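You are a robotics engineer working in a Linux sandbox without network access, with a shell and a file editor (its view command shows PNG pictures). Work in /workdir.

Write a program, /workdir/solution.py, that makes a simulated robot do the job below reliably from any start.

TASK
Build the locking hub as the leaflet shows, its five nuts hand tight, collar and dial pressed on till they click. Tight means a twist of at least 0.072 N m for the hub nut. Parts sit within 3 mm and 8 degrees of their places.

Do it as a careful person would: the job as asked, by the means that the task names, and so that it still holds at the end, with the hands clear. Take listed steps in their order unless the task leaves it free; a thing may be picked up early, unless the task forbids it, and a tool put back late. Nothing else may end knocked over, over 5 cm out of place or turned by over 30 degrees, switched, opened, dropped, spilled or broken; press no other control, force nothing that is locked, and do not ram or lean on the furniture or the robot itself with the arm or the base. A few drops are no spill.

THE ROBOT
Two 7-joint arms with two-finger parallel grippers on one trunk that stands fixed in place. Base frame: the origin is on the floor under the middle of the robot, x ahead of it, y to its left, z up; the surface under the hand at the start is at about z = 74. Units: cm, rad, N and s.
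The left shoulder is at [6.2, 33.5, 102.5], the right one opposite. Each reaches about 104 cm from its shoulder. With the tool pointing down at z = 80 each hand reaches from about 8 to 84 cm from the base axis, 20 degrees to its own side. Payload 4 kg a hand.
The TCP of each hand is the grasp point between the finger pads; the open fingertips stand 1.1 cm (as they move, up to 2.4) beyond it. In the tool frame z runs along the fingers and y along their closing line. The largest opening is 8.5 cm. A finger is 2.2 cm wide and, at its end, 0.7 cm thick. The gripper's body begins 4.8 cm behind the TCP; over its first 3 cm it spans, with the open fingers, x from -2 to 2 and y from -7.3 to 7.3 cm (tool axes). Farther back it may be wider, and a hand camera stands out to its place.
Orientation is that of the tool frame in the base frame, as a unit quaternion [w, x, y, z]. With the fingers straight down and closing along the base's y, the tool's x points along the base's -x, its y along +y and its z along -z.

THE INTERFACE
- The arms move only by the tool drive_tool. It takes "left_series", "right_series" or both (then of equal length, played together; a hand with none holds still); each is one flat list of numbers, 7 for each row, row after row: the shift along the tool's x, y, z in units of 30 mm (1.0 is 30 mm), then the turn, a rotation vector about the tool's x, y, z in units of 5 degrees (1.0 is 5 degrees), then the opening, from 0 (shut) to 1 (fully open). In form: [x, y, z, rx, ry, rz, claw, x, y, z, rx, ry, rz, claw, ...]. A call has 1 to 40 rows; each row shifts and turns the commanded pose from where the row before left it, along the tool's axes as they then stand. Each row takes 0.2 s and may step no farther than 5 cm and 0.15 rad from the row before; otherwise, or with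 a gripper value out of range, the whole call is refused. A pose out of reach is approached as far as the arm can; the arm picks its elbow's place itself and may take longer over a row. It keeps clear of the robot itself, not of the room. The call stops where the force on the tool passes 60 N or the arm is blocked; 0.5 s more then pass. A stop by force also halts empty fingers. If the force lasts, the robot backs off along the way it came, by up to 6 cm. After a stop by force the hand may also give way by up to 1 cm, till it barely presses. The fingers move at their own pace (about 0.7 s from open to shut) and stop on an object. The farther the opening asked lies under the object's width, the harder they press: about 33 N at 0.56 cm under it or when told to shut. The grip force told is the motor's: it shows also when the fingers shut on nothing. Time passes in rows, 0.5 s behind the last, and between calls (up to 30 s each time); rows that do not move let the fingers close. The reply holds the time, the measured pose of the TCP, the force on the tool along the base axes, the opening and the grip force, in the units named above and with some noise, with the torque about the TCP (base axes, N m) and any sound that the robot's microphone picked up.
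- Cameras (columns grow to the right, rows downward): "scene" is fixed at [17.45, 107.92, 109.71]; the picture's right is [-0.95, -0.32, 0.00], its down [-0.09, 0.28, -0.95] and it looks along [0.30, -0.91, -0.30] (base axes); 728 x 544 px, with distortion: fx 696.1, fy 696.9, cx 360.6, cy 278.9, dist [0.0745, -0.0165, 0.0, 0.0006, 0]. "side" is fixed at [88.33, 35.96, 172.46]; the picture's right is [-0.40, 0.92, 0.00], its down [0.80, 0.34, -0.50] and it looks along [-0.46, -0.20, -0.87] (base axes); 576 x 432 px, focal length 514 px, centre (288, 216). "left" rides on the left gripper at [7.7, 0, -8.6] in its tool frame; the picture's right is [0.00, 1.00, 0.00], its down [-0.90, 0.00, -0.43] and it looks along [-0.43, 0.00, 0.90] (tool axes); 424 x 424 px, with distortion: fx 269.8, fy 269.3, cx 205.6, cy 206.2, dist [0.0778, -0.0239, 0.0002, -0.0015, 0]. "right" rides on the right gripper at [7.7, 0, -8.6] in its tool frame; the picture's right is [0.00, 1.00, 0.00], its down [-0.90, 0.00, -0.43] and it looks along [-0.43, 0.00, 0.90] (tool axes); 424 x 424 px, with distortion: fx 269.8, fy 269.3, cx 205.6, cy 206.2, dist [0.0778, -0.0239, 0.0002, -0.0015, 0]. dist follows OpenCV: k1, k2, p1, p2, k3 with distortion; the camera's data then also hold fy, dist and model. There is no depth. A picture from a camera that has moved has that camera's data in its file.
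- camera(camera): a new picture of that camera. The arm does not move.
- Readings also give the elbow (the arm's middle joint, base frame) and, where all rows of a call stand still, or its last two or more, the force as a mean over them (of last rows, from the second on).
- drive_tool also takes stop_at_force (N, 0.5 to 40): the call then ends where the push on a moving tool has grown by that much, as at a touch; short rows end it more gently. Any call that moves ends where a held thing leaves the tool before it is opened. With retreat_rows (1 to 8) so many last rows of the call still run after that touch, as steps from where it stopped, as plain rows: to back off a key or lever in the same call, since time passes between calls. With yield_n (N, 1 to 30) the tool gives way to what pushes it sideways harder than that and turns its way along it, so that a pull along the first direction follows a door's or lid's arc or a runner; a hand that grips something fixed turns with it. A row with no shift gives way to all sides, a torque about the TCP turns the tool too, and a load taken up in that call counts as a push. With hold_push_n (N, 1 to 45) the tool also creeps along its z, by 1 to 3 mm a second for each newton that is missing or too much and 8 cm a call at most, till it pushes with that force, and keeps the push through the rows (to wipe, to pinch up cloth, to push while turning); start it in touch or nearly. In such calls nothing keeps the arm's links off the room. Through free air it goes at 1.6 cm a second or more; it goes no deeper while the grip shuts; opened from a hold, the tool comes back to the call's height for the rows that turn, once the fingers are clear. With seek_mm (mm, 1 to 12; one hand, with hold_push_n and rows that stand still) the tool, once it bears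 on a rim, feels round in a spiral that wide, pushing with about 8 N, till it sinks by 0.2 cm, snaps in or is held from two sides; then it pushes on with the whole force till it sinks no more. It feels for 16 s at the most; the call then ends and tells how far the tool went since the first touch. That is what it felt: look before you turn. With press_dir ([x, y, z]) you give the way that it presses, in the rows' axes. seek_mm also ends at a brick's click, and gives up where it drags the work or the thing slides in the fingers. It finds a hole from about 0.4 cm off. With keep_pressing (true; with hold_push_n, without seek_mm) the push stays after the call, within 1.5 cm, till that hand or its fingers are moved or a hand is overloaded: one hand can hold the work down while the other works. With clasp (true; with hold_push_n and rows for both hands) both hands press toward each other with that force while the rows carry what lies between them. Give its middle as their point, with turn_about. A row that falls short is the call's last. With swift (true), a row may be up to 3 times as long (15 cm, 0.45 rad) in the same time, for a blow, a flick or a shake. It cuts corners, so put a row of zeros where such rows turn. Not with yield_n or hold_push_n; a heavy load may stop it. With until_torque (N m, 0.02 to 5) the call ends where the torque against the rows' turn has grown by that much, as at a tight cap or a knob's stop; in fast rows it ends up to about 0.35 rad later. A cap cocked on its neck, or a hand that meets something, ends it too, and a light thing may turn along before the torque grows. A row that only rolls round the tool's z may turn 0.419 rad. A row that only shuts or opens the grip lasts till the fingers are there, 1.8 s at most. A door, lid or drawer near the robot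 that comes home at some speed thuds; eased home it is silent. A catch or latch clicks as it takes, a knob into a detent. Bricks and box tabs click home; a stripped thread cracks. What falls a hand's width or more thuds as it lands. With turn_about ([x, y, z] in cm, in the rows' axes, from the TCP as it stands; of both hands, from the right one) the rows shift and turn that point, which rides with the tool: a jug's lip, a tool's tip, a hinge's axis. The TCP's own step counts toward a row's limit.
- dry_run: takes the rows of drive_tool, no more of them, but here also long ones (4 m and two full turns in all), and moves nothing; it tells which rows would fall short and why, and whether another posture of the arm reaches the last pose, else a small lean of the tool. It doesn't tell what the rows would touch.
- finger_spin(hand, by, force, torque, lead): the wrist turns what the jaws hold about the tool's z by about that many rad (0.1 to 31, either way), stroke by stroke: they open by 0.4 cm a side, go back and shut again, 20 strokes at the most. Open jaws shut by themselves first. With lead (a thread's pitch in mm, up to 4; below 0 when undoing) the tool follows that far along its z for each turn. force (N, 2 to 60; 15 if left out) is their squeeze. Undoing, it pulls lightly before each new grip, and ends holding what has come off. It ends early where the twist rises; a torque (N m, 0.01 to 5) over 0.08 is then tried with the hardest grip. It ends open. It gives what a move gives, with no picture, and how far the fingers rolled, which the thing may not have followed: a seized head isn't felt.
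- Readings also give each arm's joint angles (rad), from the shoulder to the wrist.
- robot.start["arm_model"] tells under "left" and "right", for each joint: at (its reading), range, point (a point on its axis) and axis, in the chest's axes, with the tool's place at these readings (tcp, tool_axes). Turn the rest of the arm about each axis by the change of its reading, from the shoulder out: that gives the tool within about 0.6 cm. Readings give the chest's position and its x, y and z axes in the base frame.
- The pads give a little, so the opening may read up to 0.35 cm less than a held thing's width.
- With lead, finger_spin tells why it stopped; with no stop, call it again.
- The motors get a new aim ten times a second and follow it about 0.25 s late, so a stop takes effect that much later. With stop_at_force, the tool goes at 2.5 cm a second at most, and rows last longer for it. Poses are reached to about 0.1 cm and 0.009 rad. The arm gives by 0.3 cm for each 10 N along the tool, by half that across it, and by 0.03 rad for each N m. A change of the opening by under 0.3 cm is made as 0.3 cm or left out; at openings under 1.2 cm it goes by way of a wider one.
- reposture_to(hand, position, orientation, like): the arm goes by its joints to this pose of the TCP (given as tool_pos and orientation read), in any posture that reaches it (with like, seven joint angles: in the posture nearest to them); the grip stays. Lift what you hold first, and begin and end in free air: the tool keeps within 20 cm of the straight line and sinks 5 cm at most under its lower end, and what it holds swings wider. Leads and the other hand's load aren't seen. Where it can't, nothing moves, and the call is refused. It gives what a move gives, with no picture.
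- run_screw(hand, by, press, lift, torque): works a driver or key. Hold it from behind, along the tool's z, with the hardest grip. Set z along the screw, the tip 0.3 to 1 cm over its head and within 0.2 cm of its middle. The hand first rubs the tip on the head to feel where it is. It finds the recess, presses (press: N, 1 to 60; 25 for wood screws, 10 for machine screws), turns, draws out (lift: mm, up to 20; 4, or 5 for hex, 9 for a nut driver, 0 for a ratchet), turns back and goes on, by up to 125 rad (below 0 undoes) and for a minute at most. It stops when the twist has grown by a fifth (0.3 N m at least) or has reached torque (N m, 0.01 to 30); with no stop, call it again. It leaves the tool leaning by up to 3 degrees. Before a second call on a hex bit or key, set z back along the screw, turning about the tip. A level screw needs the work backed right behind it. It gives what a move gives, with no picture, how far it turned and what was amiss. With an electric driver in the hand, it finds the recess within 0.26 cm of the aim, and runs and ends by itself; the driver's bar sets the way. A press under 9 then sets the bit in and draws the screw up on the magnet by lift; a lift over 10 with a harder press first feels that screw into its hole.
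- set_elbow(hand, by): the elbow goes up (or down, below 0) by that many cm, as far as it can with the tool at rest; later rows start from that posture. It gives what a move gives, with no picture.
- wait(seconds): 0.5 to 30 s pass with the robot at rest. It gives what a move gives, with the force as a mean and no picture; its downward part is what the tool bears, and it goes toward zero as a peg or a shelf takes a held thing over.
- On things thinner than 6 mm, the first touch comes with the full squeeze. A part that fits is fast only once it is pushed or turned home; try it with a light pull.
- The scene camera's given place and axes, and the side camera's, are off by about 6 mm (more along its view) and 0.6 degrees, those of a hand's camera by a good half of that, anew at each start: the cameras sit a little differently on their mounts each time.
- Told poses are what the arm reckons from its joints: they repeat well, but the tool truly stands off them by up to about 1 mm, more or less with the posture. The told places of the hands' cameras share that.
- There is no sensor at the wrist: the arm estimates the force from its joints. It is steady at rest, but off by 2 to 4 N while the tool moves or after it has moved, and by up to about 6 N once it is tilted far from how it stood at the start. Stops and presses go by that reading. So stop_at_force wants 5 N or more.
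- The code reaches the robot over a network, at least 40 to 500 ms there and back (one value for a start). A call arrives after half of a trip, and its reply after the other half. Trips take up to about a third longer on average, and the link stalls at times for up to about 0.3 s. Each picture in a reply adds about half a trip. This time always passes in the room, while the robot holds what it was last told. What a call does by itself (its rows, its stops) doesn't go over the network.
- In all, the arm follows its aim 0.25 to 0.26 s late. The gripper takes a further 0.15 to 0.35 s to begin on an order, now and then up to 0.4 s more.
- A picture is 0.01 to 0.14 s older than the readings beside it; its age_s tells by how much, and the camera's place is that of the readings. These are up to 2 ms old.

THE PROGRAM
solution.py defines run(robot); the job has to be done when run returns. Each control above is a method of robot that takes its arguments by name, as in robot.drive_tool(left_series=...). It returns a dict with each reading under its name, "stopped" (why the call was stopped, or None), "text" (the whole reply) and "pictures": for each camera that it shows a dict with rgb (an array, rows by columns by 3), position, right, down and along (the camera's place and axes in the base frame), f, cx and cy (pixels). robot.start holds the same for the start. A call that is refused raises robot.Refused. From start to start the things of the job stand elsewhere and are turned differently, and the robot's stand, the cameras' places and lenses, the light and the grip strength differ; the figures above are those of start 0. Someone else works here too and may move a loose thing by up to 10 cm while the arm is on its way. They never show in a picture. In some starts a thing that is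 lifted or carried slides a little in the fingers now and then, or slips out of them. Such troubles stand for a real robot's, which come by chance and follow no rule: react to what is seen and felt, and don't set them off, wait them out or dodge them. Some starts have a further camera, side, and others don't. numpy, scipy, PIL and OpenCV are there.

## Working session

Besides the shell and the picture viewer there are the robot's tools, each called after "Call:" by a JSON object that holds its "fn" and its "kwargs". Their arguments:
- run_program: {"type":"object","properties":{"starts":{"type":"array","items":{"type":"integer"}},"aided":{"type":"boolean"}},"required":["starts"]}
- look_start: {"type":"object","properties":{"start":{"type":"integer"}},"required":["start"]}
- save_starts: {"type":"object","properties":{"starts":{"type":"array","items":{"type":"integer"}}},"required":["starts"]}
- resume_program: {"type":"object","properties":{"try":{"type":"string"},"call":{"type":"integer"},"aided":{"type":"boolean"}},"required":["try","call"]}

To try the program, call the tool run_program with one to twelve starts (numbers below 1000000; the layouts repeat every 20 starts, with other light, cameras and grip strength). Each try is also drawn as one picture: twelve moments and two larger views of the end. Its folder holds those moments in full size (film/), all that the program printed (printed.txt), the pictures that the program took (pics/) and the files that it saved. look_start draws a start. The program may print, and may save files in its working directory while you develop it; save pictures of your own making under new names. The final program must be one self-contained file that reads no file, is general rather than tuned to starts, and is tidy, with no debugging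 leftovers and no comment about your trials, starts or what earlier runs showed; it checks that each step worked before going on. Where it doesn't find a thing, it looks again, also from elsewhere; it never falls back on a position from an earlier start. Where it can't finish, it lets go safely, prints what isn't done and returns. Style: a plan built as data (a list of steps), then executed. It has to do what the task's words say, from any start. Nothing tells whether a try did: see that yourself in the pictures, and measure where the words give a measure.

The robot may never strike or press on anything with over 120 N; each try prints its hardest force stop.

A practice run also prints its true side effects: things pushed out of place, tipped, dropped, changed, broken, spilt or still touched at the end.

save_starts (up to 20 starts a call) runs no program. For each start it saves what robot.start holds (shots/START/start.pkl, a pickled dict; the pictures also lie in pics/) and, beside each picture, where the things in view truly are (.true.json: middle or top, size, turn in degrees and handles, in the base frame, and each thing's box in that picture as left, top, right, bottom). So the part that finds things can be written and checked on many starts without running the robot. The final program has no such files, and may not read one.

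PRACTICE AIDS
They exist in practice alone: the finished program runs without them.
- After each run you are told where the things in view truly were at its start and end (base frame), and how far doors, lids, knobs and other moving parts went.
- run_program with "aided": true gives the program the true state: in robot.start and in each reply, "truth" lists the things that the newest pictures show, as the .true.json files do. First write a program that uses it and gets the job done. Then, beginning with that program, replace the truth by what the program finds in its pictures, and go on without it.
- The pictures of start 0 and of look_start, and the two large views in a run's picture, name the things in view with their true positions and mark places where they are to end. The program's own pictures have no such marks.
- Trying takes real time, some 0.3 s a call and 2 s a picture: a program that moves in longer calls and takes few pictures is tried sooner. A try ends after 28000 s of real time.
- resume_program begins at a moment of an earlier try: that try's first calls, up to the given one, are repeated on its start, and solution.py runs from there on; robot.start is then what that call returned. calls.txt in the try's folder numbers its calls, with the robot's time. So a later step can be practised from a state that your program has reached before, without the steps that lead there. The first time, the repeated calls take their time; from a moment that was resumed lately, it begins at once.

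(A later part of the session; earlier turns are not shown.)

View /workdir/dev/b.png

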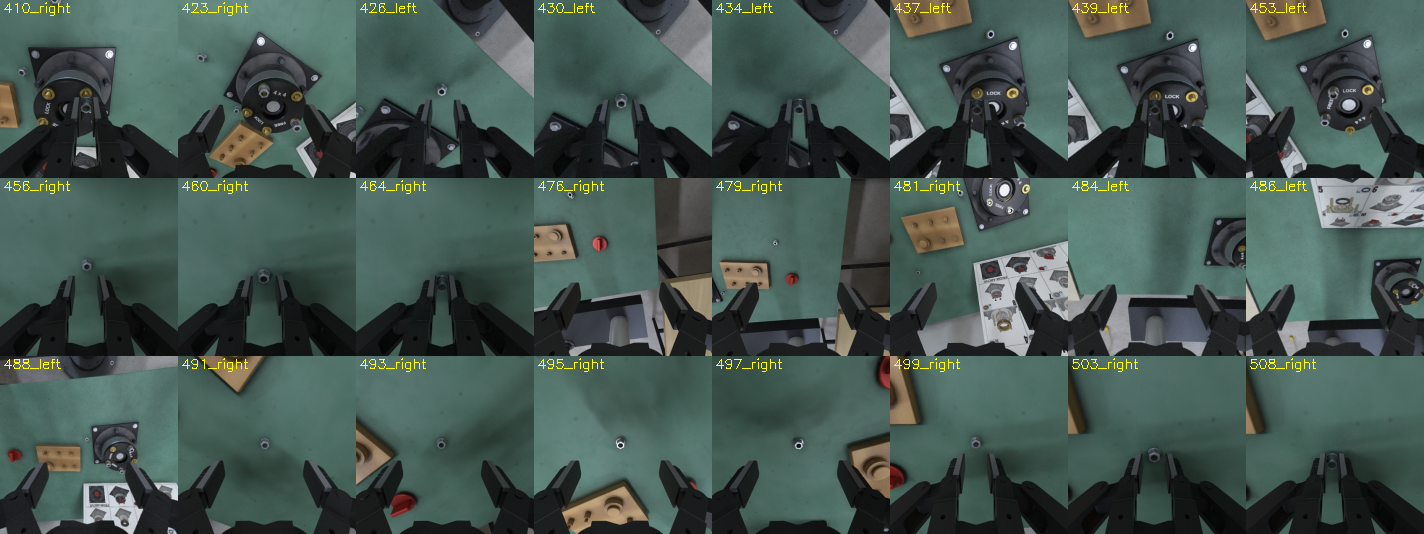

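```bash
cd /workdir && md5sum solution.py dev/final_a.py && wc -l solution.py && ls dev && grep -n "open(\|pickle\|truth\|imwrite\|np.load\|np.save" solution.py | head -30
```

```text
df1ea4d3aaac7c678419ab3639a7c351  solution.py
df1ea4d3aaac7c678419ab3639a7c351  dev/final_a.py
1686 solution.py
a.out
a.png
b.out
b.png
ba0.py
build.py
c.png
chaos.txt
d.png
data.py
dims.py
dims2.py
dims3.py
e1.py
e10.py
e11.py
e2.py
e3.py
e4.py
e5.py
e6.py
e7.py
e8.py
e9.py
ev.py
final_a.py
g.py
gear_a.txt
gear_b.txt
geo.py
hooks.py
hubfit0.pkl
hubfit1.pkl
lib0.py
lib1.py
load.py
ls.py
mont.py
nut_a.txt
nut_b.txt
pc.py
pk.py
pr.py
py.py
sl.py
st.py
sub.py
t1.py
t10.py
t11.py
t12.py
t13.py
t14.py
t15.py
t2.py
t3.py
t4.py
t5.py
t6.py
t7.py
t8.py
t9.py
t_draw.py
tr.py
truth.py
up.py
v.py
x1.py
x2.py
x3.py
x4.py
x5.py
x6.py
```

```bash
cd /workdir && sed -n 1,420p solution.py
```

```text
"""Builds the locking hub as its leaflet shows.

The job is the list PLAN at the end of this file. The hand cameras find the hub and the parts by
fitting edge models to their pictures. Each part is measured again in the fingers, lined up with the
shaft or a stud, put on, and checked by sight, click or twist. After a step that did not work, the
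hands are freed, the table is looked over afresh and the step is tried again. Units: cm, rad and N.
"""
import contextlib
import copy
import functools
import itertools
import math
from dataclasses import dataclass

import cv2
import numpy as np
from scipy.ndimage import maximum_filter1d
from scipy.spatial.transform import Rotation

TABLE = 74.0        # cm
HIGH = 108.0        # cm, above everything on the table
PLAY = 1.3          # cm that the fingers open beyond a part's width to take it
NUT_TORQUE = 0.2    # N m
ATTEMPTS = 7


# ----------------------------------------------------------------------------- geometry

def turn(vector):
    return Rotation.from_rotvec(vector).as_matrix()


def turn_z(angle):
    return turn([0.0, 0.0, angle])


def wrap(angle, period=2 * math.pi):
    return (angle + period / 2) % period - period / 2


def polar(radius, angle):
    return np.stack([radius * np.cos(angle), radius * np.sin(angle)], -1)


def length(vector):
    return float(np.linalg.norm(vector))


def make_pose(xy, z=TABLE, yaw=0.0):
    """A pose is x, y, z of a thing's foot, its leans about x and y, and its yaw."""
    return np.array([xy[0], xy[1], z, 0.0, 0.0, yaw])


def axes_of(pose):
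    return turn([pose[3], pose[4], 0.0]) @ turn_z(pose[5])


def to_world(pose, points):
    return np.asarray(points) @ axes_of(pose).T + pose[:3]


def to_local(pose, points):
    return (np.asarray(points) - pose[:3]) @ axes_of(pose)


def pose_from(position, axes):
    x, y, z = axes[:, 2]
    lean = polar(math.atan2(math.hypot(x, y), z), math.atan2(x, -y))
    flat = turn([*lean, 0.0]).T @ axes
    return np.r_[position, lean, math.atan2(flat[1, 0], flat[0, 0])]


def compose(pose, inner):
    """The pose of something whose pose within `pose` is `inner`."""
    whole = pose_from(to_world(pose, inner[:3]), axes_of(pose) @ axes_of(inner))
    whole[5] = pose[5] + inner[5] + wrap(whole[5] - pose[5] - inner[5])
    return whole


def invert(pose):
    inverse = pose_from(to_local(pose, np.zeros(3)), axes_of(pose).T)
    inverse[5] = wrap(inverse[5] + pose[5]) - pose[5]
    return inverse


def raised(pose, height):
    return pose + [0, 0, height, 0, 0, 0]


def lean_of(pose):
    return length(pose[3:5])


def spun(pose, angle):
    return pose + [0, 0, 0, 0, 0, angle]


def leaning(pose, angle):
    """Turned about its own y axis."""
    return compose(pose, np.array([0.0, 0.0, 0.0, 0.0, angle, 0.0]))


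def square(half_side, step):
    line = np.arange(-round(half_side / step), round(half_side / step) + 1) * step
    return np.stack(np.meshgrid(line, line, indexing="ij"), -1)


def with_z(xy, z):
    xy = np.asarray(xy, float)
    return np.concatenate([xy, np.broadcast_to(z, xy.shape[:-1])[..., None]], -1)


class Solid:
    def distance(self, points):
        """About how far points lie outside it."""
        return np.maximum(self.margin(points[:, :2]), np.maximum(points[:, 2] - self.z1, self.z0 - points[:, 2]))

    def showing(self, edges):
        twin = copy.copy(self)
        twin.edges = edges
        return twin


class Tube(Solid):
    """An upright cylinder, with a bore if one is given. `edges` names the ones that show well:
    t top rim, i top of the bore, b bottom rim, j bottom of the bore, s sides."""

    def __init__(self, radius, z0, z1, bore=0.0, at=(0.0, 0.0), edges="tibs"):
        self.radius, self.z0, self.z1, self.bore = radius, z0, z1, bore
        self.at, self.edges = np.array(at, float), edges

    def moved(self, xy, z):
        return Tube(self.radius, self.z0 + z, self.z1 + z, self.bore, self.at + xy, self.edges)

    def outline(self, eye, spacing):
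        """Points on the edges and the edges' directions there."""
        rims = {"t": (self.radius, self.z1), "b": (self.radius, self.z0),
                "i": (self.bore, self.z1), "j": (self.bore, self.z0)}
        for key, (radius, z) in rims.items():
            if key in self.edges and radius > 0:
                angle = np.linspace(0, 2 * math.pi, max(12, int(2 * math.pi * radius / spacing)), False)
                yield with_z(self.at + polar(radius, angle), z), with_z(polar(1.0, angle + math.pi / 2), 0.0)
        away = eye[:2] - self.at
        if "s" in self.edges and length(away) > 1.5 * self.radius:
            z = np.arange(self.z0 + spacing, self.z1 - spacing / 2, 2 * spacing)
            for side in (-1, 1):
                angle = math.atan2(away[1], away[0]) + side * math.acos(self.radius / length(away))
                foot = np.tile(self.at + polar(self.radius, angle), (len(z), 1))
                yield with_z(foot, z), np.tile([0.0, 0.0, 1.0], (len(z), 1))

    def hides(self, points, eye, skin=0.012):
        ray = eye - points
        rise = np.where(np.abs(ray[:, 2]) < 1e-6, 1e-6, ray[:, 2])
        low, high = (np.clip((z - points[:, 2]) / rise, 0, 1) for z in (self.z0 + skin, self.z1 - skin))
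        enter, leave = np.where(rise > 0, (low, high), (high, low))
        start, flat = points[:, :2] - self.at, ray[:, :2]
        nearest = np.clip(-(start * flat).sum(1) / ((flat * flat).sum(1) + 1e-9), enter, leave)
        near, first, last = (np.hypot(*(start + t[:, None] * flat).T) for t in (nearest, enter, leave))
        return (leave > enter) & (near < self.radius - skin) & (np.maximum(first, last) > self.bore + skin)

    def hull(self):
        rim = self.at + polar(self.radius, np.linspace(0, 2 * math.pi, 24, False))
        return np.r_[with_z(rim, self.z0), with_z(rim, self.z1)]

    def margin(self, xy):
        radius = np.hypot(xy[..., 0] - self.at[0], xy[..., 1] - self.at[1])
        return np.maximum(radius - self.radius, self.bore - radius) if self.bore else radius - self.radius


class Block(Solid):
    """An upright prism over a convex polygon whose corners run anticlockwise."""

    def __init__(self, corners, z0, z1, edges="tbs"):
        self.corners, self.z0, self.z1, self.edges = np.array(corners, float), z0, z1, edges
        self.sides = np.roll(self.corners, -1, 0) - self.corners
        self.normals = self.sides[:, ::-1] * [1, -1] / np.hypot(*self.sides.T)[:, None]
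        self.offsets = (self.normals * self.corners).sum(1)

    def moved(self, xy, z):
        """Its turn at the new place is not known, so its edges no longer count."""
        return Block(self.corners + xy, self.z0 + z, self.z1 + z, "")

    def outline(self, eye, spacing):
        for corner, side in zip(self.corners, self.sides):
            count = max(2, int(length(side) / spacing))
            along = corner + side * ((np.arange(count) + 0.5) / count)[:, None]
            for key, z in (("t", self.z1), ("b", self.z0)):
                if key in self.edges:
                    yield with_z(along, z), with_z(np.tile(side / length(side), (count, 1)), 0.0)
            if "s" in self.edges:
                z = np.arange(self.z0 + spacing, self.z1 - spacing / 2, 2 * spacing)
                yield with_z(np.tile(corner, (len(z), 1)), z), np.tile([0.0, 0.0, 1.0], (len(z), 1))

    def hides(self, points, eye, skin=0.012):
        normals = np.r_[with_z(self.normals, 0.0), [[0, 0, 1], [0, 0, -1]]]
        room = np.r_[self.offsets, self.z1, -self.z0] - skin - points @ normals.T
        rate = (eye - points) @ normals.T
        cross = room / np.where(np.abs(rate) < 1e-9, 1e-9, rate)
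        enter = np.where(rate < 0, cross, 0).max(1)
        leave = np.where(rate >= 0, cross, 1).min(1)
        return leave > np.maximum(enter, 0)

    def hull(self):
        return np.r_[with_z(self.corners, self.z0), with_z(self.corners, self.z1)]

    def margin(self, xy):
        return (xy @ self.normals.T - self.offsets).max(-1)


def edges_seen(solids, eye, spacing):
    """Points on the edges that the solids do not hide from the eye, and the edges' directions there."""
    pieces = [piece for solid in solids for piece in solid.outline(eye, spacing)]
    points, along = (np.concatenate(column) for column in zip(*pieces))
    seen = ~np.any([solid.hides(points, eye) for solid in solids], 0)
    return points[seen], along[seen]


def rectangle(half_x, half_y):
    return [(half_x, half_y), (-half_x, half_y), (-half_x, -half_y), (half_x, -half_y)]


# ----------------------------------------------------------------------------- the hand's shape

FULL_GAP, WRIST, FOREARM, UPPER_ARM = 8.5, 30.95, 31.4, 42.1
TOOL_IN_HAND = np.diag([-1.0, 1.0, -1.0])
CAMERA_PLACE = np.array([7.7, 0.0, -8.6])
CAMERA_AXES = turn([0.0, -0.4455, 0.0]) @ turn_z(math.pi / 2)


def fingertip(gap):
    """How far the fingertips stand beyond the TCP at this opening."""
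    return math.sqrt(5.715 ** 2 - (gap / 2 - 0.49) ** 2) - 3.26


def hand_boxes(gap):
    """The fingers, their links and the gripper's body, as x, y and z ranges in tool axes."""
    tip, inner = fingertip(gap), gap / 2
    boxes = [((-3.0, 3.0), (-3.8, 3.8), (-7.8, -6.0))]
    for x, y0, y1, z0, z1 in ((1.1, inner, inner + 0.75, tip - 3.8, tip),
                              (0.8, inner + 0.7, inner + 1.5, tip - 3.8, tip - 0.9),
                              (1.4, inner + 0.4, inner + 3.0, tip - 6.0, tip - 3.6),
                              (2.0, max(inner - 1.0, 0.0), inner + 3.2, -7.8, tip - 4.2)):
        boxes += [((-x, x), (y0, y1), (z0, z1)), ((-x, x), (-y1, -y0), (z0, z1))]
    return boxes


@functools.cache
def hand_surface(gap):
    """Points on the lower and side faces of the hand, the wrist and the camera, in the hand's frame."""
    knuckles = [((-1.6, 1.6), (-y, y), (-9.0, fingertip(gap) - back))
                for y, back in ((5.0 + gap / 4, 5.4), (6.0 + gap / 6, 6.4), (6.7 + gap / 12, 7.4))]
    behind = [((-5.4, 5.4), (-5.0, 5.0), (-34.0, -8.5)), ((3.0, 11.0), (-2.6, 2.6), (-13.0, -6.8))]
    points = []
    for box in hand_boxes(gap) + knuckles + behind:
        xs, ys, zs = (np.linspace(a, b, min(int((b - a) / step), 16) + 2) for (a, b), step in zip(box, (0.5, 0.5, 1.5)))
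        points += [*itertools.product(xs, ys, zs[-1:]), *itertools.product(xs[[0, -1]], ys, zs[:-1])]
    return np.array(points) @ TOOL_IN_HAND


# ----------------------------------------------------------------------------- the things (cm)

FIFTH = 2 * math.pi / 5
STUDS = polar(4.42, FIFTH * np.arange(5))
FLANGE, SHAFT_TOP, STUD_TOP = 5.2, 9.1, 11.08
PITCH = 1.25  # mm

HUB = ([Block(rectangle(8.53, 8.53), 0.0, 0.8, "t"), Tube(7.84, 0.8, 2.24, edges="t"),
        Tube(5.42, 2.24, FLANGE, edges="t"), Tube(1.4, FLANGE, SHAFT_TOP - 0.15, edges="s"),
        Tube(1.24, SHAFT_TOP - 0.15, SHAFT_TOP, edges="t")]
       + [Tube(0.37, FLANGE, STUD_TOP - 0.15, at=at, edges="bs") for at in STUDS]
       + [Tube(0.27, STUD_TOP - 0.15, STUD_TOP, at=at, edges="t") for at in STUDS]
       + [Tube(0.46, 2.24, 4.4, at=-at * 7.02 / 4.42, edges="t") for at in STUDS]
       + [Tube(0.79, 0.8, 0.93, at=at, edges="t") for at in rectangle(7.23, 7.23)])


RACK_TOP = 3.0
SPACER_POSTS, WASHER_POST = [(-5.0, -3.2), (0.0, -3.2), (5.0, -3.2), (-6.2, 3.0), (-1.8, 3.0)], (4.4, 2.8)
RACK = ([Block(rectangle(8.45, 5.95), 0.0, 1.6, "tb"), Tube(2.0, 1.6, RACK_TOP, at=WASHER_POST, edges=""),
         Tube(1.25, RACK_TOP, 3.55, at=WASHER_POST, edges="t")]
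        + [Tube(0.65, 1.6, RACK_TOP, at=at, edges="") for at in SPACER_POSTS]
        + [Tube(0.32, RACK_TOP, 3.6, at=at, edges="t") for at in SPACER_POSTS])


def leaflet_stand(half_width):
    """Steps that enclose the board, which leans back from its bottom edge on the y axis."""
    return [Block(np.array([(22.0, 1), (x, 1), (x, -1), (22.0, -1)]) * [1, half_width], 0.0, 1.9 * (x + 1.5), "")
            for x in np.arange(0.0, 16.0, 1.5)]


def stud_holes(z):
    return [Tube(0.44, z, z, at=at, edges="t") for at in STUDS]


@dataclass(frozen=True, eq=False)
class Part:
    """A kind of part: what it looks like, how it is held and where it goes."""
    name: str
    solids: list
    colours: tuple
    face: tuple             # inner radius, outer radius and height of the ring that it shows from above
    period: float           # the turn after which it looks the same; 0 if it is round
    width: float            # between the pads
    grip: tuple             # x and y of its axis and its yaw in the hand's frame; fingertips' height over its foot
    heights: tuple          # of its foot over the table: where it meets its mate, is let go, and is seated
    pressed: tuple = None   # the fingers' gap and the height over its foot at which they press it home

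    def hull(self):
        return np.concatenate([solid.hull() for solid in self.solids])

    def wire(self):
        """Its solids with the edges that show from any side; the gear's teeth leave no clean rim."""
        return [solid.showing("tibjs") if solid.z1 > solid.z0 and self is not GEAR else solid for solid in self.solids]

    def filling(self):
        """Points all through it."""
        plane = square(self.radius, self.radius / 12).reshape(-1, 2)
        grid = np.concatenate([with_z(plane, z) for z in np.linspace(0, self.height, 9)])
        return grid[np.min([solid.distance(grid) for solid in self.solids], 0) <= 1e-6]

    @property
    def height(self):
        return self.hull[:, 2].max()

    @property
    def radius(self):
        return self.hull[:, 0].max()

    @property
    def reversible(self):
        return self not in (GEAR, COVER, NUT, DIAL)

    def middle(self, pose):
        return to_world(pose, [0.0, 0.0, self.filling[:, 2].mean()])

    def clear_of(self, pose):
        """The pose to which a hand that has let go of it in this one draws back."""
        return compose(pose, make_pose((0.0, 0.0), self.height + 1.0 + 1.5 * self.radius * math.sin(lean_of(pose))))

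    def unrest(self, pose):
        """How bad it is to let go of it in this pose. One that is held by its wall would topple onto the
        finger in its bore, so if it cannot be laid flat it had best stand on its edge."""
        tilt = min(lean_of(pose), math.pi - lean_of(pose)) if self.reversible else lean_of(pose)
        return min(2 * tilt, 0.6 + 2 * abs(tilt - math.pi / 2)) if self.grip[1] else tilt


WASHER = Part("thrust washer", [Tube(2.6, 0.0, 0.4, 1.47, edges="tib")],
              colours=("copper",), face=(1.5, 2.6, 0.4), period=0.0, width=5.2,
              grip=(0.55, 0.0, 0.0, -0.2), heights=(SHAFT_TOP, FLANGE + 1.7, FLANGE))
GEAR = Part("drive gear", [Tube(2.8, 0.0, 1.0, 1.47, edges="j"), Tube(1.945, 1.0, 2.4, 1.47, edges="tib")],
            colours=("grey",), face=(1.5, 2.7, 1.2), period=0.0, width=3.9,
            grip=(0.55, 0.0, 0.0, 1.2), heights=(SHAFT_TOP, FLANGE + 0.55, FLANGE + 0.4))
RING = Part("clutch ring", [Tube(3.2, 0.0, 1.4, 2.06, edges="tibj")],
            colours=("brass", "wood"), face=(2.1, 3.2, 1.4), period=0.0, width=6.4,
            grip=(0.55, 0.0, 0.0, 0.3), heights=(FLANGE + 2.8, FLANGE + 1.55, FLANGE + 1.4))
COLLAR = Part("retaining collar", [Tube(1.9, 0.0, 0.8, 1.48, edges="tibj")],
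              colours=("grey",), face=(1.5, 1.9, 0.6), period=0.0, width=3.8,
              grip=(0.0, 0.0, 0.0, 0.2), heights=(SHAFT_TOP, FLANGE + 3.05, FLANGE + 2.8), pressed=(3.1, 0.8))
BODY = Part("hub body", [Tube(5.4, 0.0, 3.4, 3.4, edges="tib")] + stud_holes(3.4),
            colours=("grey",), face=(3.4, 5.4, 3.4), period=FIFTH, width=2.18,
            grip=(0.0, 4.31, math.pi / 2, 1.6), heights=(STUD_TOP, FLANGE + 1.4, FLANGE))
COVER = Part("hub cover", [Tube(5.38, 0.0, 1.2, 2.22, edges="tibj")] + stud_holes(1.2),
             colours=("grey",), face=(2.2, 5.4, 1.2), period=FIFTH, width=3.45,
             grip=(0.0, 3.655, math.pi / 2, 0.2), heights=(STUD_TOP, FLANGE + 3.85, FLANGE + 3.4))
SPACER = Part("stud spacer", [Tube(0.84, 0.0, 0.5, 0.465, edges="tib")],
              colours=("brass", "wood"), face=(0.0, 0.85, 0.4), period=0.0, width=1.68,
              grip=(0.0, 0.0, 0.0, -0.15), heights=(STUD_TOP, FLANGE + 4.95, FLANGE + 4.6))
NUT = Part("hub nut", [Tube(0.8, 0.0, 0.2, 0.39, edges="bj"), Tube(0.39, 1.3, 1.3, edges="t"),
                       Block(polar(0.75, np.arange(6) * math.pi / 3), 0.2, 1.3, "ts")],
           colours=("grey",), face=(0.0, 0.75, 0.8), period=math.pi / 3, width=1.3,
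           grip=(0.0, 0.0, 0.0, 0.35), heights=(STUD_TOP, STUD_TOP, FLANGE + 5.1))
DIAL = Part("hub dial", [Tube(2.15, 0.0, 0.6, edges=""), Tube(2.57, 0.6, 1.0, edges="t"),
                         Block(rectangle(2.06, 0.45), 1.0, 3.05, "ts")],
            colours=("red",), face=(0.0, 2.55, 1.0), period=math.pi, width=0.9,
            grip=(0.0, 0.0, 0.0, 1.15), heights=(FLANGE + 4.6, FLANGE + 4.15, FLANGE + 4.0), pressed=(1.8, 1.0))
STOCK = {BODY: 1, COVER: 1, RING: 1, DIAL: 1, COLLAR: 1, GEAR: 1, WASHER: 1, NUT: 5, SPACER: 5}


@dataclass(eq=False)
class Thing:
    """Something on the table. `post` is the rack's post that it sits on; nothing rests on one that `slopes`."""
    solids: list
    pose: np.ndarray
    part: Part = None
    trust: float = 1.0
    post: tuple = None
    slopes: bool = False

    def room(self, points):
        """How far each of its solids lies from the nearest of these points; far ones are left out."""
        local = to_local(self.pose, points)
        local = local[local[:, 2] < max(solid.z1 for solid in self.solids) + 1.5]
        return [solid.distance(local).min() for solid in self.solids] if len(local) else []


# ----------------------------------------------------------------------------- pictures

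# log(green / red) and log(green / blue), less the mat's
COLOURS = {"mat": (0.0, 0.0), "grey": (-0.21, -0.12), "brass": (-0.40, 0.38), "wood": (-0.48, 0.2),
           "copper": (-0.71, 0.36), "red": (-1.0, -0.08)}
NOT_MAT = tuple(COLOURS)[1:]


class Picture:
    """A hand camera's picture, taken with the TCP at `tool_place` and the fingers `gap` apart.
    `mount` is that hand's correction of the camera's nominal pose."""

    def __init__(self, shot, tool_place, gap, mount):
        self.rgb = np.asarray(shot["rgb"], np.float32)
        grey = self.rgb.mean(-1, keepdims=True)
        self.soft = cv2.GaussianBlur(grey + 2.5 * (self.rgb - grey), (0, 0), 0.7)  # hues count more than shadows
        told = np.stack([shot["right"], shot["down"], shot["along"]], 1)
        self.told_axes = Rotation.from_matrix(told).as_matrix()
        self.focal = np.array([shot["f"], shot.get("fy", shot["f"])], float)
        self.centre = np.array([shot["cx"], shot["cy"]], float)
        self.dist = np.array(shot.get("dist", np.zeros(5)), float)
        self.mount = mount
        self.tool_axes = self.told_axes @ CAMERA_AXES.T
```

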